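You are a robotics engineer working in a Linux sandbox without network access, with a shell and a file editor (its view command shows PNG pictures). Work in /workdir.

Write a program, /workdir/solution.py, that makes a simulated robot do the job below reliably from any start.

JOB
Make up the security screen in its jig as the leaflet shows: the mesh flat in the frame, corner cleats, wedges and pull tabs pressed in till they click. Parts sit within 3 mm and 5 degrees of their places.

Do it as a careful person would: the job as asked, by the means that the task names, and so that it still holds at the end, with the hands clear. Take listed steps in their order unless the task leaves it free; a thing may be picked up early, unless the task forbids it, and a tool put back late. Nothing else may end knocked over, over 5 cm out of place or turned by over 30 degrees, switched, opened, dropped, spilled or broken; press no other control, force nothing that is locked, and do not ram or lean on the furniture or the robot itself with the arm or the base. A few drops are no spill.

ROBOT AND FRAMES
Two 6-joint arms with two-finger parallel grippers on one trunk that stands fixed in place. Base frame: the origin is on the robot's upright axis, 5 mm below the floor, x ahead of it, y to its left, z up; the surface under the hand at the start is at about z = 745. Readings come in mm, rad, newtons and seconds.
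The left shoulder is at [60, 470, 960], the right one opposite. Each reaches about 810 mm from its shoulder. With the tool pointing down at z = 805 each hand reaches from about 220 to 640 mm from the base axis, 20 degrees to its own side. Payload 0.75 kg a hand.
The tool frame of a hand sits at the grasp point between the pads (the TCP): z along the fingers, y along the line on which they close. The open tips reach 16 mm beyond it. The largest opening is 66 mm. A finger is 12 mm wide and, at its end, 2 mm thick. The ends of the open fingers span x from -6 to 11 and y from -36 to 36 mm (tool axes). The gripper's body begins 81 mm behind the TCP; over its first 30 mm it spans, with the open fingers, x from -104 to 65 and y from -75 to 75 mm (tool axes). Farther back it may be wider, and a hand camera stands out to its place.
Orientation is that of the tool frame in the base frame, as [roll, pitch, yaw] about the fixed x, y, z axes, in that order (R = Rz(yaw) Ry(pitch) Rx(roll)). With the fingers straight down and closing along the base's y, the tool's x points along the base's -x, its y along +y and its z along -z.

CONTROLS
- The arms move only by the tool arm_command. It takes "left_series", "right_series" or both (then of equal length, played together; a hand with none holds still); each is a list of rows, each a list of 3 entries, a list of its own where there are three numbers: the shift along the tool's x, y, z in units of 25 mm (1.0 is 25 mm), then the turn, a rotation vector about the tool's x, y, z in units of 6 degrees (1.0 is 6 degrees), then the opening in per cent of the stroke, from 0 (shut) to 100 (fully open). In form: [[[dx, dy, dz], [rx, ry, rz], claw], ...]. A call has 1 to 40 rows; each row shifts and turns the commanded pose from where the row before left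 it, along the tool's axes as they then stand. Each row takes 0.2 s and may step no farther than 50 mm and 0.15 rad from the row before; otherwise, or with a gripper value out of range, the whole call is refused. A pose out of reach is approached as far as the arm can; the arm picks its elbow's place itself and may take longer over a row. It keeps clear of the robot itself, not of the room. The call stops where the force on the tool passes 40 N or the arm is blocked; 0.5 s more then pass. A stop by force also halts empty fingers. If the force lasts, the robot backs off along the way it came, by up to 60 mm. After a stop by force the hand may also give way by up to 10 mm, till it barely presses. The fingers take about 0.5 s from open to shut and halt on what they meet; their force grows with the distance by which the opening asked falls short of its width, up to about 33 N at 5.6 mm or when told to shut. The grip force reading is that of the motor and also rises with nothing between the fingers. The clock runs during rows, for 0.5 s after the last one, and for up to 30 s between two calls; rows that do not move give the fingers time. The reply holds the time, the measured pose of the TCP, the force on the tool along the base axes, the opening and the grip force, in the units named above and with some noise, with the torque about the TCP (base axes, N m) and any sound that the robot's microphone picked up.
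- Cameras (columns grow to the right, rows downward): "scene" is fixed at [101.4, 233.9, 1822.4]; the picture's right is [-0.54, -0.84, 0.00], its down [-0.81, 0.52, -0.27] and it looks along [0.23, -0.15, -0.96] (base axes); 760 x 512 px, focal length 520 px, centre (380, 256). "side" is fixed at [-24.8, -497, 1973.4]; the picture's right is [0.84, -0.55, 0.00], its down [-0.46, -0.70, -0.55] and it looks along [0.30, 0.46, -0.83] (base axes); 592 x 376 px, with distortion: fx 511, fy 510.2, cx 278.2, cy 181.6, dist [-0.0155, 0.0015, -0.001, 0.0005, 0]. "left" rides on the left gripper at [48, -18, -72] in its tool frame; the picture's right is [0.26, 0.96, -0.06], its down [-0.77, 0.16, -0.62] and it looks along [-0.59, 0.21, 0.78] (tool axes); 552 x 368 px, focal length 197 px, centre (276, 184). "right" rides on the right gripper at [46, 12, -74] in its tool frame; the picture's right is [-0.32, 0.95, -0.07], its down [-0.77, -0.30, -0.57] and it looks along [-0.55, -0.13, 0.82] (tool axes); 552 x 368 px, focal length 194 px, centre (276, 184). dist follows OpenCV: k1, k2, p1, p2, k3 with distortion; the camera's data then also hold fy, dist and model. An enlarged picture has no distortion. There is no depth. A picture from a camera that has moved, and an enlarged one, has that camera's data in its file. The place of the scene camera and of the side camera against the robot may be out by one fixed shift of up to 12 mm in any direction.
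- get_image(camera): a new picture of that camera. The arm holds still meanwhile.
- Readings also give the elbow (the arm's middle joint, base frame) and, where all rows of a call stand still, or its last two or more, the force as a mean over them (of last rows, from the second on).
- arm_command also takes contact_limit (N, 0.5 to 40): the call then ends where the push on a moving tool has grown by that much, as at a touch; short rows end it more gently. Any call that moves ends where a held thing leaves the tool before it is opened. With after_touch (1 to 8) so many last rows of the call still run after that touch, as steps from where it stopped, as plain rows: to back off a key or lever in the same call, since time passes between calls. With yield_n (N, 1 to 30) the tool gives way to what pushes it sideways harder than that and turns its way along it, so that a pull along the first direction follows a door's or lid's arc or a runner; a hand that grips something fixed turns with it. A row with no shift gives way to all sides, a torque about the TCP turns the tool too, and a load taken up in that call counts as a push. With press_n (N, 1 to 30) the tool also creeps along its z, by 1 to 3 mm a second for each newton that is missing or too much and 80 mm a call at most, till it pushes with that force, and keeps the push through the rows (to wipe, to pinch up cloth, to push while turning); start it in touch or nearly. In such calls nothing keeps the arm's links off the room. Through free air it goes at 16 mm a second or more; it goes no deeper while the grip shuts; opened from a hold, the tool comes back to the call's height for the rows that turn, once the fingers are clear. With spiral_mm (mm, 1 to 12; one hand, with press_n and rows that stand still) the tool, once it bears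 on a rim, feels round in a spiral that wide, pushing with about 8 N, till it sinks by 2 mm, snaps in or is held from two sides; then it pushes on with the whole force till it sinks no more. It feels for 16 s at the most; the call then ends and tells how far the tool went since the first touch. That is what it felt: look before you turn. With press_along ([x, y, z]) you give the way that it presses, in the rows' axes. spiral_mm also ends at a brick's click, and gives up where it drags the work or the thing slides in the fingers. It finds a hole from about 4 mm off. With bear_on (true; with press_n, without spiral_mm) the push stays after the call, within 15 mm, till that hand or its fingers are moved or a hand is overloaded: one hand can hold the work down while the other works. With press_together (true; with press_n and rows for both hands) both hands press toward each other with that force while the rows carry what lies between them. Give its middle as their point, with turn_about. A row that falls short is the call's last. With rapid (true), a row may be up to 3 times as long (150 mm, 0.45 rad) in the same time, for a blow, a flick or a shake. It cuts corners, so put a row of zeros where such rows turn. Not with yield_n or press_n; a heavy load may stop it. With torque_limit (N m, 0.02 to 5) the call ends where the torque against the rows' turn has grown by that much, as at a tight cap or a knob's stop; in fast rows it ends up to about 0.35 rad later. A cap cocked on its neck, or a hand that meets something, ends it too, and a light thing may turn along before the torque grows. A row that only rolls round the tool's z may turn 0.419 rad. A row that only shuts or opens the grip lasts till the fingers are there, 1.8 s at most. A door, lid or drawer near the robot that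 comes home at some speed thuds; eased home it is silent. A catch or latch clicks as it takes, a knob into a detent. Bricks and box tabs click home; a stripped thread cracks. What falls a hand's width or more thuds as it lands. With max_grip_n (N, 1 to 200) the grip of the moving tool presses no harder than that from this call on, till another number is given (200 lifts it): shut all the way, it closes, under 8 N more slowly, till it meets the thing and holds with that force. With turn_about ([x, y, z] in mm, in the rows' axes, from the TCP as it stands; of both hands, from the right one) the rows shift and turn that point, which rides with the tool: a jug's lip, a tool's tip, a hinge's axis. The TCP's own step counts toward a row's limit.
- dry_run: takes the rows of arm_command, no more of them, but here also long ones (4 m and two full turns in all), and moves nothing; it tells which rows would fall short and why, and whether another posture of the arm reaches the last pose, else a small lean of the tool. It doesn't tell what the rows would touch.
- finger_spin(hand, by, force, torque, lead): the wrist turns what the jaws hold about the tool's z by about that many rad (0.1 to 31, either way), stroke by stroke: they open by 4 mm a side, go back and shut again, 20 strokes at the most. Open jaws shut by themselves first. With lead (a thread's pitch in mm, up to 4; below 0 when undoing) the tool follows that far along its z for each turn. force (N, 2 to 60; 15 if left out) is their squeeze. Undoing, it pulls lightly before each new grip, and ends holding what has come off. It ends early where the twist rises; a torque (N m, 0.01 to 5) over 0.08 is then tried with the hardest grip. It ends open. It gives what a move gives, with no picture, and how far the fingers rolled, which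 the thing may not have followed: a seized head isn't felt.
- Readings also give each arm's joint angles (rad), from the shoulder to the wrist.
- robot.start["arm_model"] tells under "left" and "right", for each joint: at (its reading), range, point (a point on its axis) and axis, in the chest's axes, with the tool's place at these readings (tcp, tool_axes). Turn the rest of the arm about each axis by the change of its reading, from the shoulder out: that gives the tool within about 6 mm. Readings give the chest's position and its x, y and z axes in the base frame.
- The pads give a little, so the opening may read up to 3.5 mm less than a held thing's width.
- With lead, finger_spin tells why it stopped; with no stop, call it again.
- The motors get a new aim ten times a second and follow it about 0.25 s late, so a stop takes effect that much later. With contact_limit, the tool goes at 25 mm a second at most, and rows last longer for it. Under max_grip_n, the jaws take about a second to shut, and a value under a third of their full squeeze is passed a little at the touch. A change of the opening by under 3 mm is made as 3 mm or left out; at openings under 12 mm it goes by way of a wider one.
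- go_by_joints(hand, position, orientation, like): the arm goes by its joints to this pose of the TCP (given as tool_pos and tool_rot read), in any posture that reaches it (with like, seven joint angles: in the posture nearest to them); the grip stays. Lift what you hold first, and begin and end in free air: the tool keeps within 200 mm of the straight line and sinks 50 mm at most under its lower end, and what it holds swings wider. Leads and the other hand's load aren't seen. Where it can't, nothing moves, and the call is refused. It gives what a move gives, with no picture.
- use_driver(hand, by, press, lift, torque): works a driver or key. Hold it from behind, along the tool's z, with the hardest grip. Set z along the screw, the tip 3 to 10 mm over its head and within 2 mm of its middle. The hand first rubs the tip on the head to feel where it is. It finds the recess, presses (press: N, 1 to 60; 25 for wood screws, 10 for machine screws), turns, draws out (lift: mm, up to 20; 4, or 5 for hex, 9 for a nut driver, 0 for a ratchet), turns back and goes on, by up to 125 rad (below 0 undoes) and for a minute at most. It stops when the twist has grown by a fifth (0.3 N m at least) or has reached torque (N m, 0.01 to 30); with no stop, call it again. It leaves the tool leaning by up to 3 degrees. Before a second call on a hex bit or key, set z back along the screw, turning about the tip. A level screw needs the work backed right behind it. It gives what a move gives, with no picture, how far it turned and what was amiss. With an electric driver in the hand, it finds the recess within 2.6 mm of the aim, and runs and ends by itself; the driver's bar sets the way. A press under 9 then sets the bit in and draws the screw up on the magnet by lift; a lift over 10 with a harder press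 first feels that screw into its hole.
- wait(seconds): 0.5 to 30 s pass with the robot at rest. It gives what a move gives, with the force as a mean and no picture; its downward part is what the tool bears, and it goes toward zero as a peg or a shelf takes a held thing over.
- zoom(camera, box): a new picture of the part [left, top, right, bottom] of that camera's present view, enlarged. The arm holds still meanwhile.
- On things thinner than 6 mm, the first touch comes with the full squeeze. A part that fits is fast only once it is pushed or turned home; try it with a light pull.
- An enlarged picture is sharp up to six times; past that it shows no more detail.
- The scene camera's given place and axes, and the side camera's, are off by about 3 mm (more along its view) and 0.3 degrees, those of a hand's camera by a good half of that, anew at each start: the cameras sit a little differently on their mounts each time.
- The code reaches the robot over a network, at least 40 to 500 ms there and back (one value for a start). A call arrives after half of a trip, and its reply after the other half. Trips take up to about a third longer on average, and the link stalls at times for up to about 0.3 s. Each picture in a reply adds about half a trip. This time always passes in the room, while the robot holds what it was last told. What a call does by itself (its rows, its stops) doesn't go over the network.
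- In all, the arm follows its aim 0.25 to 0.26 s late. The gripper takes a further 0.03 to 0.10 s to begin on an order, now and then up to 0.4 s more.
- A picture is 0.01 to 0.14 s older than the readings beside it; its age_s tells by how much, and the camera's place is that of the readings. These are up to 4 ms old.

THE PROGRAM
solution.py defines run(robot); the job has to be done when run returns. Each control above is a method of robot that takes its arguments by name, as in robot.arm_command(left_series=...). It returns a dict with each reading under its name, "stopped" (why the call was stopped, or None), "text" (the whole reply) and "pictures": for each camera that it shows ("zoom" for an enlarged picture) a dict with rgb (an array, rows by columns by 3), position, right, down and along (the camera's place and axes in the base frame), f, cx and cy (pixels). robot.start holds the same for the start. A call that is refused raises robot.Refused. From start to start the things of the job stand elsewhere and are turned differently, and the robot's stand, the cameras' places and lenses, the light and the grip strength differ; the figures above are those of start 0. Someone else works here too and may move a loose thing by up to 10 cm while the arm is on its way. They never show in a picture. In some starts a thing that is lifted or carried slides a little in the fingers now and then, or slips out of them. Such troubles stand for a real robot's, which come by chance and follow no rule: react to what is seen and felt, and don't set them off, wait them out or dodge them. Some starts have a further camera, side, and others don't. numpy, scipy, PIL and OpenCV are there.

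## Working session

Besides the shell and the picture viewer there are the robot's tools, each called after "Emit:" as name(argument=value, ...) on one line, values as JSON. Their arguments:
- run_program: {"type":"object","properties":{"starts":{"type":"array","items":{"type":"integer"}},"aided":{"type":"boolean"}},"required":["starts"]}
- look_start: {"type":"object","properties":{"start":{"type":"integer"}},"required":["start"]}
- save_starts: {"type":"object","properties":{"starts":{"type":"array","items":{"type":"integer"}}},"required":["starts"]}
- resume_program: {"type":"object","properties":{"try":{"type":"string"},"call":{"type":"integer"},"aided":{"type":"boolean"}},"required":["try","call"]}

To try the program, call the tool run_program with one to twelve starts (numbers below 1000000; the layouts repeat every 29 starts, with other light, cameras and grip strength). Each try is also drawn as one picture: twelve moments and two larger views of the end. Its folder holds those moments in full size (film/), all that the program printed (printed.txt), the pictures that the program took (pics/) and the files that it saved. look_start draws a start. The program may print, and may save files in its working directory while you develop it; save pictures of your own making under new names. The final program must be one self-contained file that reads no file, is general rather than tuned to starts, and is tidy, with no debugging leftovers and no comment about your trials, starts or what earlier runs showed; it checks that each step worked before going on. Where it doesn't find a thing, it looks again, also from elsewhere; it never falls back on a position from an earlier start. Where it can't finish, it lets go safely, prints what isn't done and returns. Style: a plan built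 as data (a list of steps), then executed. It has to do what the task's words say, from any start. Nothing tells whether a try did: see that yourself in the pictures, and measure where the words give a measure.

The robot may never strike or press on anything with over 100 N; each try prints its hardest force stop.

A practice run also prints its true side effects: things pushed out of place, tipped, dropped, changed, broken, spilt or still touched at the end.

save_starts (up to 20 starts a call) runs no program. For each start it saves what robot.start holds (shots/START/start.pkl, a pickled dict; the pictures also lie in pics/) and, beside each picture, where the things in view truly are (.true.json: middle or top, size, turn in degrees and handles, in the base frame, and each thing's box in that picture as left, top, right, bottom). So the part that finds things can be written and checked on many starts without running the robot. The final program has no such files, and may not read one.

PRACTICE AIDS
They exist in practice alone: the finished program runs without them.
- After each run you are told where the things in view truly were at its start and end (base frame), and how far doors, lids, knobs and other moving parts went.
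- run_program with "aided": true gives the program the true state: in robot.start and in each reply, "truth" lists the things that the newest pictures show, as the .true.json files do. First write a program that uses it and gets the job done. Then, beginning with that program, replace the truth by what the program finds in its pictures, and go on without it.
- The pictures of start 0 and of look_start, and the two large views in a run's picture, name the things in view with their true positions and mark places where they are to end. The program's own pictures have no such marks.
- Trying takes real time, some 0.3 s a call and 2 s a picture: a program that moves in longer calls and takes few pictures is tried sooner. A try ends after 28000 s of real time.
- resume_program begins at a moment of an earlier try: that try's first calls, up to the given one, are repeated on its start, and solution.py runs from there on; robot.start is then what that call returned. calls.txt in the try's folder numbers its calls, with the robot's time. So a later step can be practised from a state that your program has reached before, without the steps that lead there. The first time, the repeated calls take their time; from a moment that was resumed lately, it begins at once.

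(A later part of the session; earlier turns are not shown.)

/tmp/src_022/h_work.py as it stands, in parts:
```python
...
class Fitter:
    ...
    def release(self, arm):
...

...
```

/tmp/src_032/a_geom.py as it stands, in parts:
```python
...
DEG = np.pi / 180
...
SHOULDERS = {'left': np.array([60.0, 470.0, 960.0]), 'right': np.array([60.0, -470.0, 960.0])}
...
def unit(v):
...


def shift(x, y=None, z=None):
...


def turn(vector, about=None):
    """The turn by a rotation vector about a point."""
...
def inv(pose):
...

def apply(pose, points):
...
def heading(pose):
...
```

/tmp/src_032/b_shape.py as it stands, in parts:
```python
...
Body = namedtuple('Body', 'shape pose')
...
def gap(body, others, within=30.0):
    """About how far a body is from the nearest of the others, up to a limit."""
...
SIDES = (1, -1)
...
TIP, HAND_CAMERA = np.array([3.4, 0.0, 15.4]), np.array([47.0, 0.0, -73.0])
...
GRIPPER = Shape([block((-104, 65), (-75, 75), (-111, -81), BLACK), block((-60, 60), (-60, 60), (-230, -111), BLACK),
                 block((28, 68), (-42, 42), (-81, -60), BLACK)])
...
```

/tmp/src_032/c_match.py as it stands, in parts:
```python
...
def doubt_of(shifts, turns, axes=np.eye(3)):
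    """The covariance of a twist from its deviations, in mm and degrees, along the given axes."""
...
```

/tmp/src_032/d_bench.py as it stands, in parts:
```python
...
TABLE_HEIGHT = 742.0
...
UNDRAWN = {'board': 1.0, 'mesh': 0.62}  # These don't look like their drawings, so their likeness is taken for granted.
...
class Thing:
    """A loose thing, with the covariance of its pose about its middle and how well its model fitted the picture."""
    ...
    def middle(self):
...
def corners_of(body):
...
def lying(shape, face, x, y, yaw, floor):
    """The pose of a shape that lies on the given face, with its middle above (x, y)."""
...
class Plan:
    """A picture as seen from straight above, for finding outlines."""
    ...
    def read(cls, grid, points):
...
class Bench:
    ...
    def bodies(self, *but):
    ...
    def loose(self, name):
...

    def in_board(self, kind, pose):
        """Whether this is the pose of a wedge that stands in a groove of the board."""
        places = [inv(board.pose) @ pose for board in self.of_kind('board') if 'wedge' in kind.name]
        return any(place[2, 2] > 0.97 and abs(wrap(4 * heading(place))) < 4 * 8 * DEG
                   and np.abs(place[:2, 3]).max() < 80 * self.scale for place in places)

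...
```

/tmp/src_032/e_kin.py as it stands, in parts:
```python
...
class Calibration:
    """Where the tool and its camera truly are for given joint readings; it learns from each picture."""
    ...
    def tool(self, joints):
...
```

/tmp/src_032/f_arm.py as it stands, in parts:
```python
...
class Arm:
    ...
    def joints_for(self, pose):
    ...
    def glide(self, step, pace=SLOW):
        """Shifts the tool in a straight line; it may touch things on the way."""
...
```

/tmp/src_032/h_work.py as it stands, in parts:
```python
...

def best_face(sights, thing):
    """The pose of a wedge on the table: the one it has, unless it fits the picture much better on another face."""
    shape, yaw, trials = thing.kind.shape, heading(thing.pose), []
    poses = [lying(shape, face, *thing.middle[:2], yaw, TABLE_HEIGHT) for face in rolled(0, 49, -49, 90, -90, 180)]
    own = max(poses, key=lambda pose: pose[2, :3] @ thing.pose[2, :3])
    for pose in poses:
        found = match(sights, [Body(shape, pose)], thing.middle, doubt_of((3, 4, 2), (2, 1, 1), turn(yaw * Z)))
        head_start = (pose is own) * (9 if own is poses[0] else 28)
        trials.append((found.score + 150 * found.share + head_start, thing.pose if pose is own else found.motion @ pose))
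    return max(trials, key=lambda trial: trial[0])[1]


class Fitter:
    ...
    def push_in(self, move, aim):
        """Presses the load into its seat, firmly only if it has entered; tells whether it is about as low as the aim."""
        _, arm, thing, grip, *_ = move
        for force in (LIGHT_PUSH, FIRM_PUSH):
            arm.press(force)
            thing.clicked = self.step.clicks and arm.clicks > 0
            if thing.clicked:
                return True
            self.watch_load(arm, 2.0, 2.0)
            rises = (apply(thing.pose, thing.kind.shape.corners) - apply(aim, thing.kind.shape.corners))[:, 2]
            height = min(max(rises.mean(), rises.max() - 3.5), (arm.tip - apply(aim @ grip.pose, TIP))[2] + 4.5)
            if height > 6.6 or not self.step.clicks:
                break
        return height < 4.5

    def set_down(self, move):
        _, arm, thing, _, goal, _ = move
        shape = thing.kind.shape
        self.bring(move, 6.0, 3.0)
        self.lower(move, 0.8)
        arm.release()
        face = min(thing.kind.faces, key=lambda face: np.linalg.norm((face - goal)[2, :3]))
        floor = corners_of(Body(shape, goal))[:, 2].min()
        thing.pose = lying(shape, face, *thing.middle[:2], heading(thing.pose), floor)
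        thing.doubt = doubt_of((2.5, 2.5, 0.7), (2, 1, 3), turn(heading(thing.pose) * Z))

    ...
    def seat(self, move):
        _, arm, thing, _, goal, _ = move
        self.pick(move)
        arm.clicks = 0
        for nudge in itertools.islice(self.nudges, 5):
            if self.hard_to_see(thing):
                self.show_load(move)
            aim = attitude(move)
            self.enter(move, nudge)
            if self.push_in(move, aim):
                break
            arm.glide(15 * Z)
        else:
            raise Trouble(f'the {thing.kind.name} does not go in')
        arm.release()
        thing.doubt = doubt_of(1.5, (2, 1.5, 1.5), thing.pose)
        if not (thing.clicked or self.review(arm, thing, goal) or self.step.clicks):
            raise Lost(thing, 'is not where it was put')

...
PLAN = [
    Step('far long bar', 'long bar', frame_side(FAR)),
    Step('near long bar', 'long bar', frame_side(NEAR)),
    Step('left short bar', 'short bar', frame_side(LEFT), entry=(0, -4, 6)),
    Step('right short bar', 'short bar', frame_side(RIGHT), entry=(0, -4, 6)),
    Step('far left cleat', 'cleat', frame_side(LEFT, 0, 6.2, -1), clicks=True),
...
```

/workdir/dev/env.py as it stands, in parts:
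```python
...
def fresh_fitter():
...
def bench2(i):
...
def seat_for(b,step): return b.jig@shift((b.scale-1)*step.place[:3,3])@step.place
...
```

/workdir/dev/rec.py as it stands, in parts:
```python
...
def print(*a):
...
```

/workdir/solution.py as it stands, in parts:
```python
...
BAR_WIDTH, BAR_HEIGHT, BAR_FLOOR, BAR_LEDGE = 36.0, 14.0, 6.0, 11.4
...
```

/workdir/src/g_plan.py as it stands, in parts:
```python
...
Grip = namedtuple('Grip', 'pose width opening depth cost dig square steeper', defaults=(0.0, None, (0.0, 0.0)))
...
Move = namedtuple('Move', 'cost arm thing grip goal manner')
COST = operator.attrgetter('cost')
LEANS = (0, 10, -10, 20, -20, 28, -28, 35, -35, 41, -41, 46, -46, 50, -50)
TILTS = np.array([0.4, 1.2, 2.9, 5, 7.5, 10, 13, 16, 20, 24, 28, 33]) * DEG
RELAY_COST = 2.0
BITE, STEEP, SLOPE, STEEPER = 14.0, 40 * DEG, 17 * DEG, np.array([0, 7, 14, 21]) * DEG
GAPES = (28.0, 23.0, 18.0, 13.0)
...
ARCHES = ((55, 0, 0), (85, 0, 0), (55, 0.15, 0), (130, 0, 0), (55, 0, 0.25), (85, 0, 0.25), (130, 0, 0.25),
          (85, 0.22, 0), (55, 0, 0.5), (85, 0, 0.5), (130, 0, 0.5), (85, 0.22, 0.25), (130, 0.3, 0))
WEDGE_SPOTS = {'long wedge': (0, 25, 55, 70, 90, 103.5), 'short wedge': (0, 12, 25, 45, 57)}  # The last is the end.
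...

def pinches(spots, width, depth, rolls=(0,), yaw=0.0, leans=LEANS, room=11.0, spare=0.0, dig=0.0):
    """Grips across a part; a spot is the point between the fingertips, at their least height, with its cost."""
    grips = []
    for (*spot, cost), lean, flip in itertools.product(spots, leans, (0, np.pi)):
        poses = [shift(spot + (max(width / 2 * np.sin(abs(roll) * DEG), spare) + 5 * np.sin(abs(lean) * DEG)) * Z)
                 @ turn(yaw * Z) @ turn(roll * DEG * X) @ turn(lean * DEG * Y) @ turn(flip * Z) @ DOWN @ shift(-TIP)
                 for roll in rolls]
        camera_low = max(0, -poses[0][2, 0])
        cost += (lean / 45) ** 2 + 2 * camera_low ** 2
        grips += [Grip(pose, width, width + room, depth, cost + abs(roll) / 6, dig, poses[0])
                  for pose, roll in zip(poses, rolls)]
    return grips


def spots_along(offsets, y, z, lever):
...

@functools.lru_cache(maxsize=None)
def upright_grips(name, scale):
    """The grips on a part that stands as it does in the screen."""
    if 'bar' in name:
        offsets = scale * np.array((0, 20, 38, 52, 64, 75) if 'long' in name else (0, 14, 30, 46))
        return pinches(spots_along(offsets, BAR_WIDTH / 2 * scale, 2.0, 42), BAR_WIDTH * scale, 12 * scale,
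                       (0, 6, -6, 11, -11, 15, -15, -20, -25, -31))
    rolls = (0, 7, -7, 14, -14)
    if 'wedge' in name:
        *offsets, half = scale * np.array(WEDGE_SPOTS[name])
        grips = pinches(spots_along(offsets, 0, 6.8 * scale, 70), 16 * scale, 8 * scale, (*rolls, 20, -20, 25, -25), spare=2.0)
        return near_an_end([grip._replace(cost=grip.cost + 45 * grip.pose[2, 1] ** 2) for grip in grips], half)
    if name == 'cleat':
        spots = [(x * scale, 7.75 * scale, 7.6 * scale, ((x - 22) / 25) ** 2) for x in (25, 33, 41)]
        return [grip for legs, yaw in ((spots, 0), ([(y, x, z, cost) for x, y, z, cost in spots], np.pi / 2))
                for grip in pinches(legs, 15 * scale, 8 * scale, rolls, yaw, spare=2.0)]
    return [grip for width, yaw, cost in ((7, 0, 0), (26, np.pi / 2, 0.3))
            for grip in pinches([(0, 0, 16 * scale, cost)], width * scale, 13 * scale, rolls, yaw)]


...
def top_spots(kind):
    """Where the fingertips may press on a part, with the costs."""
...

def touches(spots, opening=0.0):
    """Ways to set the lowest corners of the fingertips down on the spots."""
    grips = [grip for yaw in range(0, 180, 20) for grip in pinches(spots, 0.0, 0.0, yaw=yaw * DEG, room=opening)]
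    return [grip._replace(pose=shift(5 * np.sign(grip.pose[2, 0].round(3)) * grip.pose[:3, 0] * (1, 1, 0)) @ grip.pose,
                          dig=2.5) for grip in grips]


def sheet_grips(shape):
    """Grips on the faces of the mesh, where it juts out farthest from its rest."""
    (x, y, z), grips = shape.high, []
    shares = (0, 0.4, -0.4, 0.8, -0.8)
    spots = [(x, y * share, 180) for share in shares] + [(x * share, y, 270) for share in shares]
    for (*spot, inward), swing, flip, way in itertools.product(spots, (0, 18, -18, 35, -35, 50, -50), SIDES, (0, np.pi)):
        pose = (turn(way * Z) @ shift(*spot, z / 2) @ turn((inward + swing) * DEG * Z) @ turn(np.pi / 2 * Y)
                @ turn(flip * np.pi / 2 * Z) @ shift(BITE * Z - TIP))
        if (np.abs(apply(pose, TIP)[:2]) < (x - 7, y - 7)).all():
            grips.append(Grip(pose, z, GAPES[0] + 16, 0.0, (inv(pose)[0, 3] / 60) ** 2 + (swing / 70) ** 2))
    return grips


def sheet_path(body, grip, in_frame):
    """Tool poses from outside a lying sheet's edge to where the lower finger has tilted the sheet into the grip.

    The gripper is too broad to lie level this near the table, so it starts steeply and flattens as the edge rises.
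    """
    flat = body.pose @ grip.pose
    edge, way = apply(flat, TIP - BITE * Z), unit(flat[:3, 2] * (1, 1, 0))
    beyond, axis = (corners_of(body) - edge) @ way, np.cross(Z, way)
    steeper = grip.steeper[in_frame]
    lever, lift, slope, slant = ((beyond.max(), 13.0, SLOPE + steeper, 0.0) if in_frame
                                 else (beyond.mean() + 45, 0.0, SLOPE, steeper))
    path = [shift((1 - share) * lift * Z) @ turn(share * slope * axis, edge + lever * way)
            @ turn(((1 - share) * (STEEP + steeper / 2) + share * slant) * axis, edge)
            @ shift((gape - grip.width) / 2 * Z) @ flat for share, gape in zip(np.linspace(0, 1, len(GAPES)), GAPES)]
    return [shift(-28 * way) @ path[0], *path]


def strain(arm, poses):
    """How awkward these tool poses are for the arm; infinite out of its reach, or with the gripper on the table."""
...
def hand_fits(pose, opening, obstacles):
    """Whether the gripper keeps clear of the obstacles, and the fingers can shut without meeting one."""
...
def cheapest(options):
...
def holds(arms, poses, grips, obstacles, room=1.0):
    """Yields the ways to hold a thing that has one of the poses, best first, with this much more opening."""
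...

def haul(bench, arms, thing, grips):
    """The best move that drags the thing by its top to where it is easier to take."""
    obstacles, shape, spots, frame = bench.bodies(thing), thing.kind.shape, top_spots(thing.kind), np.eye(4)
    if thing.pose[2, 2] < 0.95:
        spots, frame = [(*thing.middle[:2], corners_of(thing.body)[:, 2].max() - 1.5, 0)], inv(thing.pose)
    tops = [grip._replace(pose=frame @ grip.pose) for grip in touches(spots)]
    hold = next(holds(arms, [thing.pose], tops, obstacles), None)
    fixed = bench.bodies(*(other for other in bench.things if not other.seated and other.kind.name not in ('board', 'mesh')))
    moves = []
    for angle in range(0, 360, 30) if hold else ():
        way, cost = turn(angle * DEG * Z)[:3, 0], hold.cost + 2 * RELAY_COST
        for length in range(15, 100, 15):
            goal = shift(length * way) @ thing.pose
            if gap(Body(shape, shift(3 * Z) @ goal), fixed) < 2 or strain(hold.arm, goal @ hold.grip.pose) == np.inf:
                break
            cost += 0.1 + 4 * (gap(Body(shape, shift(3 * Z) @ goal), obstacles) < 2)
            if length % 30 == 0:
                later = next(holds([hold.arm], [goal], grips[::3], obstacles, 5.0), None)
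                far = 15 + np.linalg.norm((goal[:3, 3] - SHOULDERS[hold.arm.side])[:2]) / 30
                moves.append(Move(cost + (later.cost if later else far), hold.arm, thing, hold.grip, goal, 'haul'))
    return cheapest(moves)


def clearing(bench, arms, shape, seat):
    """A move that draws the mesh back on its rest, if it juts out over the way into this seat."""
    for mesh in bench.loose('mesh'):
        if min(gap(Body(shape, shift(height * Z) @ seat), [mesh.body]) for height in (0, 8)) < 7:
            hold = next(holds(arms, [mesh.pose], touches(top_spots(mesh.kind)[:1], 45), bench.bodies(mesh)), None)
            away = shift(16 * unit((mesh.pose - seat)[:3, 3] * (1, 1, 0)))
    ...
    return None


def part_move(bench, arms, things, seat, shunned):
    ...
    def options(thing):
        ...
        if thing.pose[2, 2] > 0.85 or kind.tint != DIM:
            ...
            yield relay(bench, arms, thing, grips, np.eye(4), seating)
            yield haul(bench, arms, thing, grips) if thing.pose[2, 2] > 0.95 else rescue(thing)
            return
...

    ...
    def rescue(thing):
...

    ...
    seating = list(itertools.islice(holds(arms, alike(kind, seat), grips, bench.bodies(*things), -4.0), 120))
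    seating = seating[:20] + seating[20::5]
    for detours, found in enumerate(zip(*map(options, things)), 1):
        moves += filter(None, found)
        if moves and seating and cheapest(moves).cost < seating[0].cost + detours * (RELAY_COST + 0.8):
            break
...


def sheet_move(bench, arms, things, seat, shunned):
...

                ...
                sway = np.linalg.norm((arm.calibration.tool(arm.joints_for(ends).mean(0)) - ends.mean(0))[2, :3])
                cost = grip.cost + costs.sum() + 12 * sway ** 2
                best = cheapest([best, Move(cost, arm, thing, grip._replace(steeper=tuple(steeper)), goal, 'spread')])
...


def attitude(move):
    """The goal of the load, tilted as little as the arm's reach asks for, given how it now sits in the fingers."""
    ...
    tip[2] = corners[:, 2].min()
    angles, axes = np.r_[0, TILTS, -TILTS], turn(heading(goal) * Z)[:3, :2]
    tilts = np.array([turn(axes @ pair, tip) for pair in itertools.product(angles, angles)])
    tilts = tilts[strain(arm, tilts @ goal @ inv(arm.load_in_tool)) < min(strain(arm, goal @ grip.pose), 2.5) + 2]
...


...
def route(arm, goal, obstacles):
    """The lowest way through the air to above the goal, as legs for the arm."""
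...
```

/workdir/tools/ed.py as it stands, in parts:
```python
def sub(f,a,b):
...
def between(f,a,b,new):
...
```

```bash
cd /workdir && cat > /tmp/e.py <<'E'
exec(open('/workdir/tools/ed.py').read())
G='g_plan.py'; H='h_work.py'
sub(G,"(85, 0.22, 0.25), (130, 0.3, 0))","(85, 0.22, 0.25), (130, 0.3, 0),\n          (130, 0.5, 0), (130, 0.7, 0))")
between(G,"def touches(","def sheet_grips",'''def touches(spots, opening=0.0):
    """Ways to set the lowest corners of the fingertips down on the spots; shut fingers may also lean sideways."""
    grips = [grip for yaw in range(0, 180, 20) for grip in pinches(spots, 0.0, 0.0, yaw=yaw * DEG, room=opening)]
    grips += [grip._replace(cost=grip.cost - 3.5) for yaw in range(0, 360, 15) if not opening
              for grip in pinches(spots, 0.0, 0.0, (30, 37, 44, 50), yaw * DEG, [0], 0.0)]
    return [grip._replace(pose=shift(5 * np.sign(grip.pose[2, 0].round(3)) * grip.pose[:3, 0] * (1, 1, 0)) @ grip.pose,
                          dig=2.5) for grip in grips]


''')
between(G,"def sheet_grips","def sheet_path",'''@functools.lru_cache(maxsize=None)
def sheet_grips(shape):
    """Grips on the faces of the mesh, best where it juts out farthest from its rest; over a cleat it's let go higher."""
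    (x, y, z), grips = shape.high, []
    shares, swings = both_ways(0.4, 0.62, 0.8), both_ways(18, 28, 36, 43, 50)
    spots = [(x, y * share, 180, 0) for share in shares] + [(x * share, y, 270, 3) for share in shares]
    for (*spot, inward, cost), swing, flip, way in itertools.product(spots, swings, SIDES, (0, np.pi)):
        pose = (turn(way * Z) @ shift(*spot, z / 2) @ turn((inward + swing) * DEG * Z) @ turn(np.pi / 2 * Y)
                @ turn(flip * np.pi / 2 * Z) @ shift(BITE * Z - TIP))
        cost += (inv(pose)[0, 3] / 60) ** 2 + (swing / 70) ** 2
        if (np.abs(apply(pose, TIP)[:2]) < (x - 7, y - 7)).all():
            grips += [Grip(pose, z, GAPES[0] + 16, 0.0, cost - dig / 9, dig) for dig in (0, -4.5, -9)]
    return grips


''')
sub(G,"((beyond.max(), 13.0, SLOPE + steeper, 0.0) if in_frame","((beyond.max(), 13 - grip.dig, SLOPE + steeper, 0.0) if in_frame")
sub(G,"def pinches(","""def both_ways(*values):
    return (0, *(way * value for value in values for way in SIDES))


def pinches(""")
sub(G,"LEANS = (0, 10, -10, 20, -20, 28, -28, 35, -35, 41, -41, 46, -46, 50, -50)\n","")
sub(G,"TILTS = np.array([0.4, 1.2, 2.9, 5, 7.5, 10, 13, 16, 20, 24, 28, 33]) * DEG\n","")
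sub(G,"def pinches(spots, width, depth, rolls=(0,), yaw=0.0, leans=LEANS, room=11.0, spare=0.0, dig=0.0):","def pinches(spots, width, depth, rolls=(0,), yaw=0.0, leans=both_ways(10, 20, 28, 35, 41, 46, 50), room=11.0,\n            spare=0.0, dig=0.0):")
sub(G,"(0, 6, -6, 11, -11, 15, -15, -20, -25, -31))","(*both_ways(6, 11, 15), -20, -25, -31))")
sub(G,"    rolls = (0, 7, -7, 14, -14)\n","    rolls = both_ways(7, 14)\n")
sub(G,"8 * scale, (*rolls, 20, -20, 25, -25), spare=2.0)","8 * scale, both_ways(7, 14, 20, 25), spare=2.0)")
sub(G,"    angles, axes = np.r_[0, TILTS, -TILTS], turn(heading(goal) * Z)[:3, :2]\n","    angles, axes = both_ways(0.4, 1.2, 2.9, 5, 7.5, 10, 13, 16, 20, 24, 28, 33), DEG * turn(heading(goal) * Z)[:3, :2]\n")
between(G,"def haul(","def clearing",'''def haul(bench, arms, thing, grips, onward=0.0):
    """The best move that drags the thing by its top to where it is easier to take, at this cost from there on."""
    def awkwardness(pose):
        later = next(holds([hold.arm], [pose], grips[::3], obstacles, 5.0), None)
        return later.cost if later else 15 + abs(np.linalg.norm((pose[:3, 3] - SHOULDERS[hold.arm.side])[:2]) - 450) / 30

    obstacles, shape, spots, frame = bench.bodies(thing), thing.kind.shape, top_spots(thing.kind), np.eye(4)
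    if thing.pose[2, 2] < 0.95:
        spots, frame = [(*thing.middle[:2], corners_of(thing.body)[:, 2].max() - 1.5, 0)], inv(thing.pose)
    tops = [grip._replace(pose=frame @ grip.pose) for grip in touches(spots)]
    hold = next(holds(arms, [thing.pose], tops, obstacles), None)
    if not hold:
        return None
    fixed = bench.bodies(*(other for other in bench.things if not other.seated and other.kind.name not in UNDRAWN))
    moves, present, margin = [], awkwardness(thing.pose), min(bench.from_edge(thing.middle), 50)
    for angle in range(0, 360, 30):
        way, cost = turn(angle * DEG * Z)[:3, 0], hold.cost + 2 * RELAY_COST + onward
        for length in range(15, 100, 15):
            goal = shift(length * way) @ thing.pose
            if (gap(Body(shape, shift(3 * Z) @ goal), fixed) < 2 or bench.from_edge(thing.middle + length * way) < margin
                    or strain(hold.arm, goal @ hold.grip.pose) == np.inf or not hand_fits(goal @ hold.grip.pose, 0, fixed)):
                break
            cost += 0.1 + 4 * (gap(Body(shape, shift(3 * Z) @ goal), obstacles) < 2)
            then = awkwardness(goal) if length % 30 == 0 else np.inf
            if then < present - 0.5:
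                moves.append(Move(cost + then, hold.arm, thing, hold.grip, goal, 'haul'))
    return cheapest(moves)


''')
sub(G,"yield haul(bench, arms, thing, grips) if thing.pose[2, 2] > 0.95 else rescue(thing)","yield haul(bench, arms, thing, grips, seating[0].cost) if thing.pose[2, 2] > 0.95 else rescue(thing)")
sub(G,"    seating = seating[:20] + seating[20::5]\n","    if not seating:\n        return None\n    seating = seating[:20] + seating[20::5]\n")
sub(G,"if moves and seating and cheapest","if moves and cheapest")
sub('d_bench.py',"    def in_board(",'''    def from_edge(self, point):
        """How far the point is from the edge of the table."""
        return Plan.STEP * Plan.read(cv2.distanceTransform(np.uint8(~self.beyond_table), cv2.DIST_L2, 3), point)

    def in_board(''')
sub(H,"            if height > 6.6 or not self.step.clicks:\n","            if height > 6.6 or not self.step.clicks or leaning(thing, aim):\n")
sub(H,"def best_face(",'''def leaning(thing, pose):
    """Whether the thing is a wedge that leans too much in this pose to be pressed in."""
    return 'wedge' in thing.kind.name and abs(pose[2, 1]) > np.sin(9 * DEG)


def best_face(''')
sub(H,"    def set_down(",'''    def stand_up(self, move):
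        """Lets go of a wedge that leans in the mouth of its groove, and tips it upright with the lower finger."""
        _, arm, thing, _, goal, _ = move
        arm.load, lean = None, thing.pose[:3, 2] * (1, 1, 0)
        arm.grip(arm.width + 3.5)
        arm.glide(-3 * unit(lean) - 9 * lean, 3.0)
        thing.pose = shift(4 * Z) @ goal

    def set_down(''')
sub(H,"""does not go in')
        arm.release()""","""does not go in')
        if leaning(thing, aim) and not thing.clicked:
            self.stand_up(move)
        arm.release()""")
E
python3 /tmp/e.py && time python3 /tmp/t4.py 1 2 3 6 10 12 13 17 20 23
```

```text
1 [ 602. -190.] 60 right c 1.0 com [ 0. -1. 78.] steep [7. 7.] lever -1..0 low 55 g 30 gm 17 gl 11 [ 0.1  0.6  1.8  1.8  0.8 -0.8] [ 0.4  1.   1.1  1.3  1.1 -0.3]
2 [ 618. -221.] 119 right c 3.7 com [-0. -1. 96.] steep [14.  7.] lever -2..9 low 55 g 30 gm 17 gl 30 [-0.   0.9  0.9  1.   1.5 -0.2] [ 0.7  0.6  1.7  2.2  0.5 -0.9]
3 [ 524. -180.] 115 right c 1.5 com [ 5. -1. 82.] steep [0. 7.] lever -3..5 low 55 g 30 gm 17 gl 18 [ 0.   0.9  1.4  1.3  1.4 -0.6] [ 0.8  0.6  1.9  2.3  0.5 -1. ]
6 [ 595. -213.] 113 right c 1.8 com [10. -1. 97.] steep [0. 0.] lever -4..4 low 55 g 30 gm 18 gl 17 [-0.1  0.9  1.2  1.3  1.4 -0.6] [ 0.7  0.7  1.7  2.4  0.7 -1.1]
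10 [ 583. -426.] 117 right c 3.6 com [-0. -1. 93.] steep [14.  0.] lever 0..13 low 55 g 30 gm 17 gl 20 [-0.4  0.9  0.9  0.9  1.7 -0.4] [ 0.3  0.6  2.1  2.2  1.  -1.2]
12 [ 597. -309.] 107 right c 1.2 com [ 5. -1. 89.] steep [7. 0.] lever -3..4 low 55 g 30 gm 16 gl 14 [-0.2  0.9  1.1  1.1  1.5 -0.5] [ 0.5  0.7  1.8  2.   0.9 -0.9]
13 [ 589. -315.] 110 right c 1.6 com [ 5. -1. 89.] steep [14.  0.] lever -4..7 low 55 g 30 gm 17 gl 14 [-0.2  0.9  1.   1.   1.6 -0.4] [ 0.5  0.7  1.8  2.   0.9 -1. ]
17 [ 581. -358.] 113 right c 2.7 com [ 5. -1. 91.] steep [21.  0.] lever -4..13 low 55 g 30 gm 17 gl 19 [-0.2  0.9  0.8  0.9  1.7 -0.3] [ 0.5  0.7  1.8  2.2  0.8 -1. ]
20 [ 517. -497.] 127 right c 3.0 com [ 0. -1. 84.] steep [7. 0.] lever -35..37 low 56 g 30 gm 28 gl 6 [ 0.6  0.2  2.1 -1.3  1.2 -2.5] [ 0.1  0.5  1.9  1.4  1.4 -0.8]
23 [ 626. -298.] 124 right c 5.8 com [24. -1. 84.] steep [14.  7.] lever -14..3 low 55 g 30 gm 18 gl 24 [-0.1  0.9  1.   1.   1.4 -0.3] [ 0.6  0.4  2.1  2.6  0.6 -1.2]
real	0m50.486s
user	0m50.342s
sys	0m0.052s
```

```bash
cd /workdir && cat > dev/rehearse.py <<'E'
exec(open('/workdir/dev/env.py').read())
def jolt(b,rng):
    for _ in range(60):
        t=rng.choice([t for t in b.things if t.kind.name not in UNDRAWN and not b.in_board(t.kind,t.pose)]); g=shift(rng.uniform(55,100)*turn(rng.uniform(0,7)*Z)[:3,0])@t.pose
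        if gap(Body(t.kind.shape,g),b.bodies(t))>5 and b.from_edge(corners_of(Body(t.kind.shape,g))).min()>5: t.pose=g; return '%s->%s'%(t.kind.name,t.middle[:2].round())
def way(b,arm,a,c,th,grip):
    arm.joints=arm.joints_for(shift(35*Z)@a); arm.load=th; arm.load_in_tool=inv(grip.pose); arm.width=arm.opening=grip.width
    legs=route(arm,shift(25*Z)@c,b.bodies(th)); J=np.vstack([np.linspace(a[0],c[0],12) for a,c in zip(legs,legs[1:])]); P=[arm.calibration.tool(j) for j in J]; arm.load=None
    return min(min(corners_of(Body(th.kind.shape,T@arm.load_in_tool))[:,2].min()-TABLE_HEIGHT,gap(Body(GRIPPER,T),b.bodies(th)),gap(Body(th.kind.shape,T@arm.load_in_tool),b.bodies(th))) for T in P)
def rehearse(k,seed):
    rng=np.random.default_rng(seed*100+k); b=bench2(k); f=fresh_fitter(); out=[]
    b.things=[t for t in b.things if t.merit>.9]
    for a in f.arms: a.calibration.values=rng.normal(size=23)*Calibration.DOUBTS*.7*(seed>0)
    if seed>0: out.append(jolt(b,rng))
    for i,st in enumerate(PLAN):
        seat=seat_for(b,st); txt=''
        for r in range(9):
            things=b.loose(st.kind)
            m=things and st.choose(b,f.arms,things,seat,[])
            if not m: 
                txt+='-' if not things else ' NONE%s '%[t.middle[:2].round() for t in things]
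                break
            th=m.thing; txt+=m.manner[:2]+('%.0f'%m.cost if m.cost>7 else '')
            if m.manner in('seat','relay','tumble'):
                g=way(b,m.arm,th.pose@m.grip.pose,m.goal@m.grip.pose,th,m.grip)
                m.arm.load_in_tool=inv(m.grip.pose)
                try: A=attitude(m); tl=np.arccos(min(1,A[2,:3]@m.goal[2,:3]))/DEG; txt+='/%.0f'%tl if tl>8 else ''
                except Trouble: txt+='ATT'
            elif m.manner=='spread': g=way(b,m.arm,sheet_path(th.body,m.grip,False)[-1],sheet_path(Body(th.kind.shape,m.goal),m.grip,True)[-1],th,m.grip); txt+='%.0f'%m.cost
            else: g=99
            if g<6: txt+='(GAP%.0f)'%g
            if m.manner in('seat','spread'): break
            th.handled|=m.manner!='haul'
            if m.manner=='haul': th.pose=m.goal
            else:
                face=min(th.kind.faces,key=lambda face:np.linalg.norm((face-m.goal)[2,:3])); th.pose=m.goal
                th.pose=lying(th.kind.shape,face,*th.middle[:2],heading(th.pose),corners_of(th.body)[:,2].min())
        else: txt+=' LOOP '
        if not m or m.manner not in('seat','spread'):
            th=things[0] if things else Thing(b.kinds[st.kind],seat,doubt_of(1,1))
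            if not things: b.things.append(th)
        th.pose,th.seated=seat,True
        if txt!='se': out.append('%d:%s'%(i,txt))
    print(k,seed,*out,flush=True)
seed=int(sys.argv[1])
for k in map(int,sys.argv[2:]): rehearse(k,seed)
E
(time python3 dev/rehearse.py 0 $(seq 0 2 26)) > /tmp/r0.txt 2>&1 & (time python3 dev/rehearse.py 0 $(seq 1 2 26)) > /tmp/r1.txt 2>&1; wait; cat /tmp/r0.txt /tmp/r1.txt | sort -n
```

```text
0 0 2:- 3:- 8:sp0 12:rese 13:rese 14:rerese
real	5m20.053s
real	6m30.070s
sys	0m3.944s
sys	0m5.222s
user	5m13.362s
user	6m21.719s
1 0 3:harese 8:sp1 9:re9se 12:- 13:- 14:-
2 0 3:- 5:rese 8:sp4 9:rese 12:rese 13:rese 14:rerese
3 0 8:sp1 12:- 13:rese 14:rerese
4 0 0:hase 3:harese 8:sp0 12:rese 13:rese 14:rerese
5 0 0:rese 3:rese 8:sp0 13:rese 14:rese
6 0 3:se/10 5:rese 6:rese 8:sp2 9:rese 12:rese 13:rerese 14:rerese
7 0 0:re9se/16 1:hase 3:rese 5:rese 6:rese 8:sp0 11:- 12:- 13:rese 14:rerese
8 0 0:se/10 3:rese 5:rese 8:sp0 9:re10se 12:tu10se 13:rese 14:rese
9 0 5:se/9 8:sp0 9:rese 12:rese 13:rerese 14:-
10 0 0:rese 3:- 8:sp4 12:hase 13:rese 14:rese
11 0 3:harese 8:sp0 12:- 13:rerese 14:rerese
12 0 3:rese 8:sp1 10:re12se9 12:rese 13:rese 14:-
13 0 3:rese 8:sp2 12:- 13:rerese 14:rerese
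14 0 0:rese 3:rese 8:sp0 12:- 13:rerese 14:rerese
15 0 8:sp0 13:rese 14:-
16 0 3:rese 8:sp0 9:rese 12:rese 13:rerese 14:rerese
17 0 0:se/13 3:harese 5:rese 8:sp3 12:rese 13:rerese 14:rerese
18 0 0:se7/33 3:rese 5:rese 8:sp0 9:se8/13 12:rese 13:rese 14:rerese
19 0 0:re11se/24 3:ha8harese 8:sp0 9:se11/20 10:- 12:- 13:rese 14:rese
20 0 0:rese 3:rese 8:sp3 13:rese 14:rese
21 0 0:se/13 3:rese 8:sp0 13:rerese 14:re10rerese
22 0 3:rese 8:sp0 13:rese 14:rerese
23 0 1:rese 3:rese 8:sp6 13:rese 14:rererese
24 0 3:rese 8:sp1 12:rese 13:rese 14:rerese
25 0 3:rese 5:rese 8:sp1 12:re11re8se 13:rese 14:rese
26 0 0:rese 1:harese 3:- 8:sp0 12:rese 13:rerese 14:-
```

```bash
cd /workdir && cat > /tmp/e.py <<'E'
exec(open('/workdir/tools/ed.py').read())
G='g_plan.py'
sub(G,"""        return pinches(spots_along(offsets, BAR_WIDTH / 2 * scale, 2.0, 42), BAR_WIDTH * scale, 12 * scale,
                       (*both_ways(6, 11, 15), -20, -25, -31))
""","""        grips = pinches(spots_along(offsets, BAR_WIDTH / 2 * scale, 2.0, 42), BAR_WIDTH * scale, 12 * scale,
                        (*both_ways(6, 11, 15), -20, -25, -31))
        return [grip._replace(cost=grip.cost + 45 * grip.pose[2, 1] ** 4) for grip in grips]
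""")
sub(G,"12 * sway ** 2","20 * sway ** 2")
E
python3 /tmp/e.py && python3 /tmp/t4.py 20 23 && cp solution.py /tmp/solution_032.py && python3 tools/build.py dev/dbg.py dev/rec.py
```

```text
20 [ 517. -497.] 127 right c 4.7 com [ 0. -1. 84.] steep [7. 0.] lever -35..37 low 56 g 30 gm 28 gl 6 [ 0.6  0.2  2.1 -1.3  1.2 -2.5] [ 0.1  0.5  1.9  1.4  1.4 -0.8]
23 [ 626. -298.] 124 right c 6.4 com [24. -1. 84.] steep [14.  7.] lever -14..3 low 55 g 30 gm 18 gl 24 [-0.1  0.9  1.   1.   1.4 -0.3] [ 0.6  0.4  2.1  2.6  0.6 -1.2]
2494 lines
```

Emit:
run_program(starts=[192,193,194,195,197,176], aided=true)

```text
start 192: the program ran to its end; ended at 2603 s after 1616 calls; force stops 5, the hardest at 47 N; side effects: none; picture: runs/033_start192/film.png
truly, at the start (base frame, mm): long frame bar middle [684.0, 375.0, 752.0], turned 56.0 degrees; short frame bar middle [498.0, 233.0, 752.0], turned -82.0 degrees; long frame bar middle [551.0, 296.0, 752.0], turned -75.0 degrees; short frame bar middle [405.0, 278.0, 752.0], turned -71.0 degrees; steel mesh sheet middle [614.0, -315.0, 771.0], turned -106.0 degrees; corner cleat middle [408.0, 431.0, 752.0], turned 132.0 degrees; long mesh wedge middle [482.0, -303.0, 761.0], turned -80.0 degrees; corner cleat middle [359.0, 198.0, 752.0], turned -87.0 degrees; short mesh wedge middle [402.0, -316.0, 761.0], turned 100.0 degrees; pull tab middle [387.0, 36.0, 751.0], turned -144.0 degrees; corner cleat middle [359.0, 109.0, 752.0], turned -147.0 degrees; long mesh wedge middle [442.0, -310.0, 761.0], turned -80.0 degrees; corner cleat middle [397.0, -47.0, 752.0], turned -137.0 degrees; short mesh wedge middle [414.0, -162.0, 752.0], turned -17.0 degrees; pull tab middle [335.0, -2.0, 751.0], turned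 -102.0 degrees; wedge board middle [422.0, -313.0, 753.0], turned -80.0 degrees
truly, at the end (base frame, mm): long frame bar middle [472.0, -7.0, 763.0], turned -89.0 degrees; short frame bar middle [544.0, -103.0, 763.0], turned 1.0 degrees; long frame bar middle [611.0, -3.0, 763.0], turned 91.0 degrees; short frame bar middle [539.0, 93.0, 763.0], turned -179.0 degrees; steel mesh sheet middle [541.0, -5.0, 769.0], turned -88.0 degrees; corner cleat middle [476.0, 86.0, 770.0], turned -179.0 degrees; long mesh wedge middle [605.0, -3.0, 770.0], turned -89.0 degrees; corner cleat middle [603.0, 89.0, 770.0], turned 91.0 degrees; short mesh wedge middle [539.0, 87.0, 770.0], turned 1.0 degrees; pull tab middle [545.0, -112.0, 776.0], turned 1.0 degrees; corner cleat middle [480.0, -99.0, 770.0], turned -88.0 degrees; long mesh wedge middle [478.0, -6.0, 770.0], turned -89.0 degrees; corner cleat middle [608.0, -96.0, 770.0], turned 1.0 degrees; short mesh wedge middle [544.0, -97.0, 770.0], turned -179.0 degrees; pull tab middle [539.0, 102.0, 776.0], turned 2.0 degrees; pull handle box middle [398.0, -954.0, 759.0], turned -91.0 degrees
The screen is made up.

start 193: the program ran to its end; ended at 1162 s after 666 calls; force stops 0; side effects: none; picture: runs/033_start193/film.png
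truly, at the start (base frame, mm): long frame bar middle [513.0, 424.0, 753.0], turned 167.0 degrees; short frame bar middle [731.0, 264.0, 753.0], turned -86.0 degrees; long frame bar middle [594.0, 259.0, 753.0], turned -96.0 degrees; short frame bar middle [512.0, 213.0, 753.0], turned -101.0 degrees; steel mesh sheet middle [634.0, -365.0, 774.0], turned -92.0 degrees; corner cleat middle [390.0, 177.0, 753.0], turned -81.0 degrees; long mesh wedge middle [660.0, -224.0, 753.0], turned 179.0 degrees; corner cleat middle [386.0, -37.0, 753.0], turned -56.0 degrees; short mesh wedge middle [424.0, -302.0, 762.0], turned 82.0 degrees; pull tab middle [382.0, 116.0, 752.0], turned -38.0 degrees; corner cleat middle [403.0, -167.0, 753.0], turned -21.0 degrees; long mesh wedge middle [464.0, -307.0, 762.0], turned -98.0 degrees; corner cleat middle [414.0, 24.0, 753.0], turned 73.0 degrees; short mesh wedge middle [375.0, -453.0, 753.0], turned -77.0 degrees; pull tab middle [432.0, 284.0, 752.0], turned 94.0 degrees; wedge board middle [444.0, -304.0, 753.0], turned -98.0 degrees
truly, at the end (base frame, mm): long frame bar middle [650.0, -43.0, 767.0], turned 91.0 degrees; short frame bar middle [731.0, 264.0, 753.0], turned -86.0 degrees; long frame bar middle [606.0, 258.0, 753.0], turned -94.0 degrees; short frame bar middle [547.0, 213.0, 753.0], turned -114.0 degrees; steel mesh sheet middle [634.0, -365.0, 774.0], turned -92.0 degrees; corner cleat middle [390.0, 177.0, 753.0], turned -81.0 degrees; long mesh wedge middle [660.0, -224.0, 753.0], turned 179.0 degrees; corner cleat middle [386.0, -37.0, 753.0], turned -56.0 degrees; short mesh wedge middle [424.0, -302.0, 762.0], turned 82.0 degrees; pull tab middle [382.0, 116.0, 752.0], turned -38.0 degrees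; corner cleat middle [403.0, -167.0, 753.0], turned -21.0 degrees; long mesh wedge middle [464.0, -307.0, 762.0], turned -98.0 degrees; corner cleat middle [414.0, 24.0, 753.0], turned 73.0 degrees; short mesh wedge middle [375.0, -453.0, 753.0], turned -77.0 degrees; pull tab middle [432.0, 284.0, 752.0], turned 94.0 degrees
Giving up: it has not worked after many attempts.
Not done: far long bar, near long bar, left short bar, right short bar, far left cleat, far right cleat, near right cleat, near left cleat, mesh, far long wedge, near long wedge, right short wedge, left short wedge, left pull tab, right pull tab

start 194: the program ran to its end; ended at 1577 s after 876 calls; force stops 0; side effects: none; picture: runs/033_start194/film.png
truly, at the start (base frame, mm): long frame bar middle [549.0, 100.0, 755.0], turned -60.0 degrees; short frame bar middle [364.0, 201.0, 755.0], turned -80.0 degrees; long frame bar middle [430.0, 162.0, 755.0], turned -86.0 degrees; short frame bar middle [310.0, 105.0, 755.0], turned -73.0 degrees; steel mesh sheet middle [519.0, -489.0, 774.0], turned 127.0 degrees; corner cleat middle [312.0, -322.0, 756.0], turned -119.0 degrees; long mesh wedge middle [627.0, -344.0, 756.0], turned -100.0 degrees; corner cleat middle [228.0, 147.0, 756.0], turned 18.0 degrees; short mesh wedge middle [306.0, -468.0, 765.0], turned 86.0 degrees; pull tab middle [240.0, 345.0, 755.0], turned 65.0 degrees; corner cleat middle [261.0, -69.0, 756.0], turned -62.0 degrees; long mesh wedge middle [349.0, -470.0, 765.0], turned -94.0 degrees; corner cleat middle [281.0, -168.0, 756.0], turned -179.0 degrees; short mesh wedge middle [263.0, -465.0, 765.0], turned 86.0 degrees; pull tab middle [288.0, -232.0, 755.0], turned 32.0 degrees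; wedge board middle [327.0, -469.0, 756.0], turned -94.0 degrees
truly, at the end (base frame, mm): long frame bar middle [367.0, -165.0, 767.0], turned -86.0 degrees; short frame bar middle [448.0, -263.0, 767.0], turned 5.0 degrees; long frame bar middle [513.0, -153.0, 767.0], turned 94.0 degrees; short frame bar middle [432.0, -55.0, 767.0], turned -176.0 degrees; steel mesh sheet middle [440.0, -158.0, 773.0], turned 94.0 degrees; corner cleat middle [381.0, -262.0, 775.0], turned -86.0 degrees; long mesh wedge middle [507.0, -154.0, 775.0], turned -86.0 degrees; corner cleat middle [365.0, -67.0, 775.0], turned -175.0 degrees; short mesh wedge middle [448.0, -256.0, 775.0], turned -175.0 degrees; pull tab middle [431.0, -46.0, 781.0], turned -176.0 degrees; corner cleat middle [500.0, -56.0, 775.0], turned 94.0 degrees; long mesh wedge middle [373.0, -164.0, 775.0], turned 94.0 degrees; corner cleat middle [515.0, -251.0, 775.0], turned 5.0 degrees; short mesh wedge middle [432.0, -62.0, 775.0], turned -175.0 degrees; pull tab middle [449.0, -272.0, 781.0], turned -176.0 degrees; wedge board middle [328.0, -469.0, 756.0], turned -94.0 degrees
The screen is made up.

start 195: the program ran to its end; ended at 1522 s after 881 calls; force stops 1, the hardest at 45 N; side effects: none; picture: runs/033_start195/film.png
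truly, at the start (base frame, mm): long frame bar middle [567.0, 236.0, 740.0], turned -108.0 degrees; short frame bar middle [421.0, 249.0, 740.0], turned -85.0 degrees; long frame bar middle [487.0, 285.0, 740.0], turned -94.0 degrees; short frame bar middle [342.0, 206.0, 740.0], turned -76.0 degrees; steel mesh sheet middle [578.0, -356.0, 758.0], turned -85.0 degrees; corner cleat middle [245.0, 403.0, 741.0], turned 98.0 degrees; long mesh wedge middle [465.0, -385.0, 750.0], turned -89.0 degrees; corner cleat middle [266.0, 201.0, 741.0], turned -15.0 degrees; short mesh wedge middle [326.0, -253.0, 741.0], turned 149.0 degrees; pull tab middle [439.0, -234.0, 740.0], turned -45.0 degrees; corner cleat middle [284.0, 88.0, 741.0], turned 107.0 degrees; long mesh wedge middle [421.0, -386.0, 750.0], turned -89.0 degrees; corner cleat middle [295.0, -10.0, 741.0], turned 141.0 degrees; short mesh wedge middle [332.0, -387.0, 750.0], turned 91.0 degrees; pull tab middle [661.0, -120.0, 740.0], turned 95.0 degrees; wedge board middle [399.0, -386.0, 741.0], turned -89.0 degrees
truly, at the end (base frame, mm): long frame bar middle [411.0, -63.0, 753.0], turned -84.0 degrees; short frame bar middle [497.0, -162.0, 753.0], turned 6.0 degrees; long frame bar middle [562.0, -47.0, 753.0], turned 96.0 degrees; short frame bar middle [476.0, 52.0, 753.0], turned -174.0 degrees; steel mesh sheet middle [486.0, -54.0, 759.0], turned -84.0 degrees; corner cleat middle [407.0, 39.0, 761.0], turned -174.0 degrees; long mesh wedge middle [556.0, -48.0, 761.0], turned -84.0 degrees; corner cleat middle [546.0, 53.0, 761.0], turned 96.0 degrees; short mesh wedge middle [497.0, -156.0, 761.0], turned 6.0 degrees; pull tab middle [475.0, 62.0, 767.0], turned -175.0 degrees; corner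 cleat middle [428.0, -163.0, 761.0], turned -84.0 degrees; long mesh wedge middle [418.0, -62.0, 761.0], turned 96.0 degrees; corner cleat middle [566.0, -149.0, 761.0], turned 6.0 degrees; short mesh wedge middle [477.0, 46.0, 761.0], turned -174.0 degrees; pull tab middle [498.0, -172.0, 767.0], turned -174.0 degrees
The screen is made up.

start 197: the program ran to its end; ended at 1386 s after 888 calls; force stops 0; side effects: none; picture: runs/033_start197/film.png
truly, at the start (base frame, mm): long frame bar middle [628.0, 104.0, 742.0], turned 90.0 degrees; short frame bar middle [562.0, 219.0, 742.0], turned -79.0 degrees; long frame bar middle [461.0, 283.0, 742.0], turned 98.0 degrees; short frame bar middle [367.0, 212.0, 742.0], turned -52.0 degrees; steel mesh sheet middle [639.0, -298.0, 761.0], turned -56.0 degrees; corner cleat middle [230.0, 382.0, 743.0], turned -3.0 degrees; long mesh wedge middle [478.0, -389.0, 751.0], turned -99.0 degrees; corner cleat middle [362.0, -188.0, 743.0], turned -108.0 degrees; short mesh wedge middle [400.0, -377.0, 751.0], turned 81.0 degrees; pull tab middle [266.0, 191.0, 742.0], turned -13.0 degrees; corner cleat middle [276.0, 125.0, 743.0], turned -86.0 degrees; long mesh wedge middle [439.0, -383.0, 751.0], turned -99.0 degrees; corner cleat middle [293.0, 25.0, 743.0], turned -55.0 degrees; short mesh wedge middle [306.0, -338.0, 743.0], turned 98.0 degrees; pull tab middle [355.0, -110.0, 742.0], turned -9.0 degrees; wedge board middle [420.0, -380.0, 743.0], turned -99.0 degrees
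truly, at the end (base frame, mm): long frame bar middle [424.0, -55.0, 753.0], turned -83.0 degrees; short frame bar middle [502.0, -142.0, 753.0], turned 7.0 degrees; long frame bar middle [557.0, -40.0, 753.0], turned 97.0 degrees; short frame bar middle [480.0, 47.0, 753.0], turned -173.0 degrees; steel mesh sheet middle [491.0, -47.0, 758.0], turned 97.0 degrees; corner cleat middle [419.0, 34.0, 760.0], turned -173.0 degrees; long mesh wedge middle [552.0, -40.0, 760.0], turned -83.0 degrees; corner cleat middle [562.0, -129.0, 760.0], turned 7.0 degrees; short mesh wedge middle [501.0, -136.0, 760.0], turned 7.0 degrees; pull tab middle [503.0, -150.0, 766.0], turned 6.0 degrees; corner cleat middle [440.0, -144.0, 760.0], turned -83.0 degrees; long mesh wedge middle [430.0, -55.0, 760.0], turned 97.0 degrees; corner cleat middle [541.0, 49.0, 760.0], turned 97.0 degrees; short mesh wedge middle [481.0, 41.0, 760.0], turned -173.0 degrees; pull tab middle [479.0, 55.0, 766.0], turned 7.0 degrees
The screen is made up.

start 176: the program ran to its end; ended at 1385 s after 936 calls; force stops 1, the hardest at 42 N; side effects: none; picture: runs/033_start176/film.png
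truly, at the start (base frame, mm): long frame bar middle [558.0, 411.0, 739.0], turned 94.0 degrees; short frame bar middle [372.0, 389.0, 739.0], turned -70.0 degrees; long frame bar middle [471.0, 357.0, 739.0], turned 94.0 degrees; short frame bar middle [315.0, 331.0, 739.0], turned -75.0 degrees; steel mesh sheet middle [626.0, -219.0, 758.0], turned 119.0 degrees; corner cleat middle [254.0, 313.0, 740.0], turned -76.0 degrees; long mesh wedge middle [454.0, -268.0, 749.0], turned -72.0 degrees; corner cleat middle [251.0, 171.0, 740.0], turned 22.0 degrees; short mesh wedge middle [372.0, -296.0, 749.0], turned 108.0 degrees; pull tab middle [301.0, -131.0, 739.0], turned 56.0 degrees; corner cleat middle [326.0, 53.0, 740.0], turned 41.0 degrees; long mesh wedge middle [413.0, -282.0, 749.0], turned -72.0 degrees; corner cleat middle [306.0, 124.0, 740.0], turned -150.0 degrees; short mesh wedge middle [331.0, -309.0, 749.0], turned 108.0 degrees; pull tab middle [392.0, -116.0, 739.0], turned -54.0 degrees; wedge board middle [392.0, -289.0, 740.0], turned -72.0 degrees
truly, at the end (base frame, mm): long frame bar middle [554.0, 90.0, 752.0], turned 97.0 degrees; short frame bar middle [468.0, 185.0, 752.0], turned -173.0 degrees; long frame bar middle [407.0, 72.0, 752.0], turned -83.0 degrees; short frame bar middle [493.0, -23.0, 752.0], turned 7.0 degrees; steel mesh sheet middle [481.0, 81.0, 757.0], turned 97.0 degrees; corner cleat middle [401.0, 171.0, 759.0], turned -173.0 degrees; long mesh wedge middle [547.0, 89.0, 759.0], turned 97.0 degrees; corner cleat middle [424.0, -25.0, 759.0], turned -83.0 degrees; short mesh wedge middle [468.0, 179.0, 759.0], turned -173.0 degrees; pull tab middle [466.0, 195.0, 766.0], turned -173.0 degrees; corner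 cleat middle [560.0, -9.0, 759.0], turned 7.0 degrees; long mesh wedge middle [413.0, 73.0, 759.0], turned -83.0 degrees; corner cleat middle [536.0, 187.0, 759.0], turned 97.0 degrees; short mesh wedge middle [492.0, -17.0, 759.0], turned -173.0 degrees; pull tab middle [494.0, -32.0, 766.0], turned -174.0 degrees; pull handle box middle [426.0, -877.0, 746.0], turned -85.0 degrees
The screen is made up.
```

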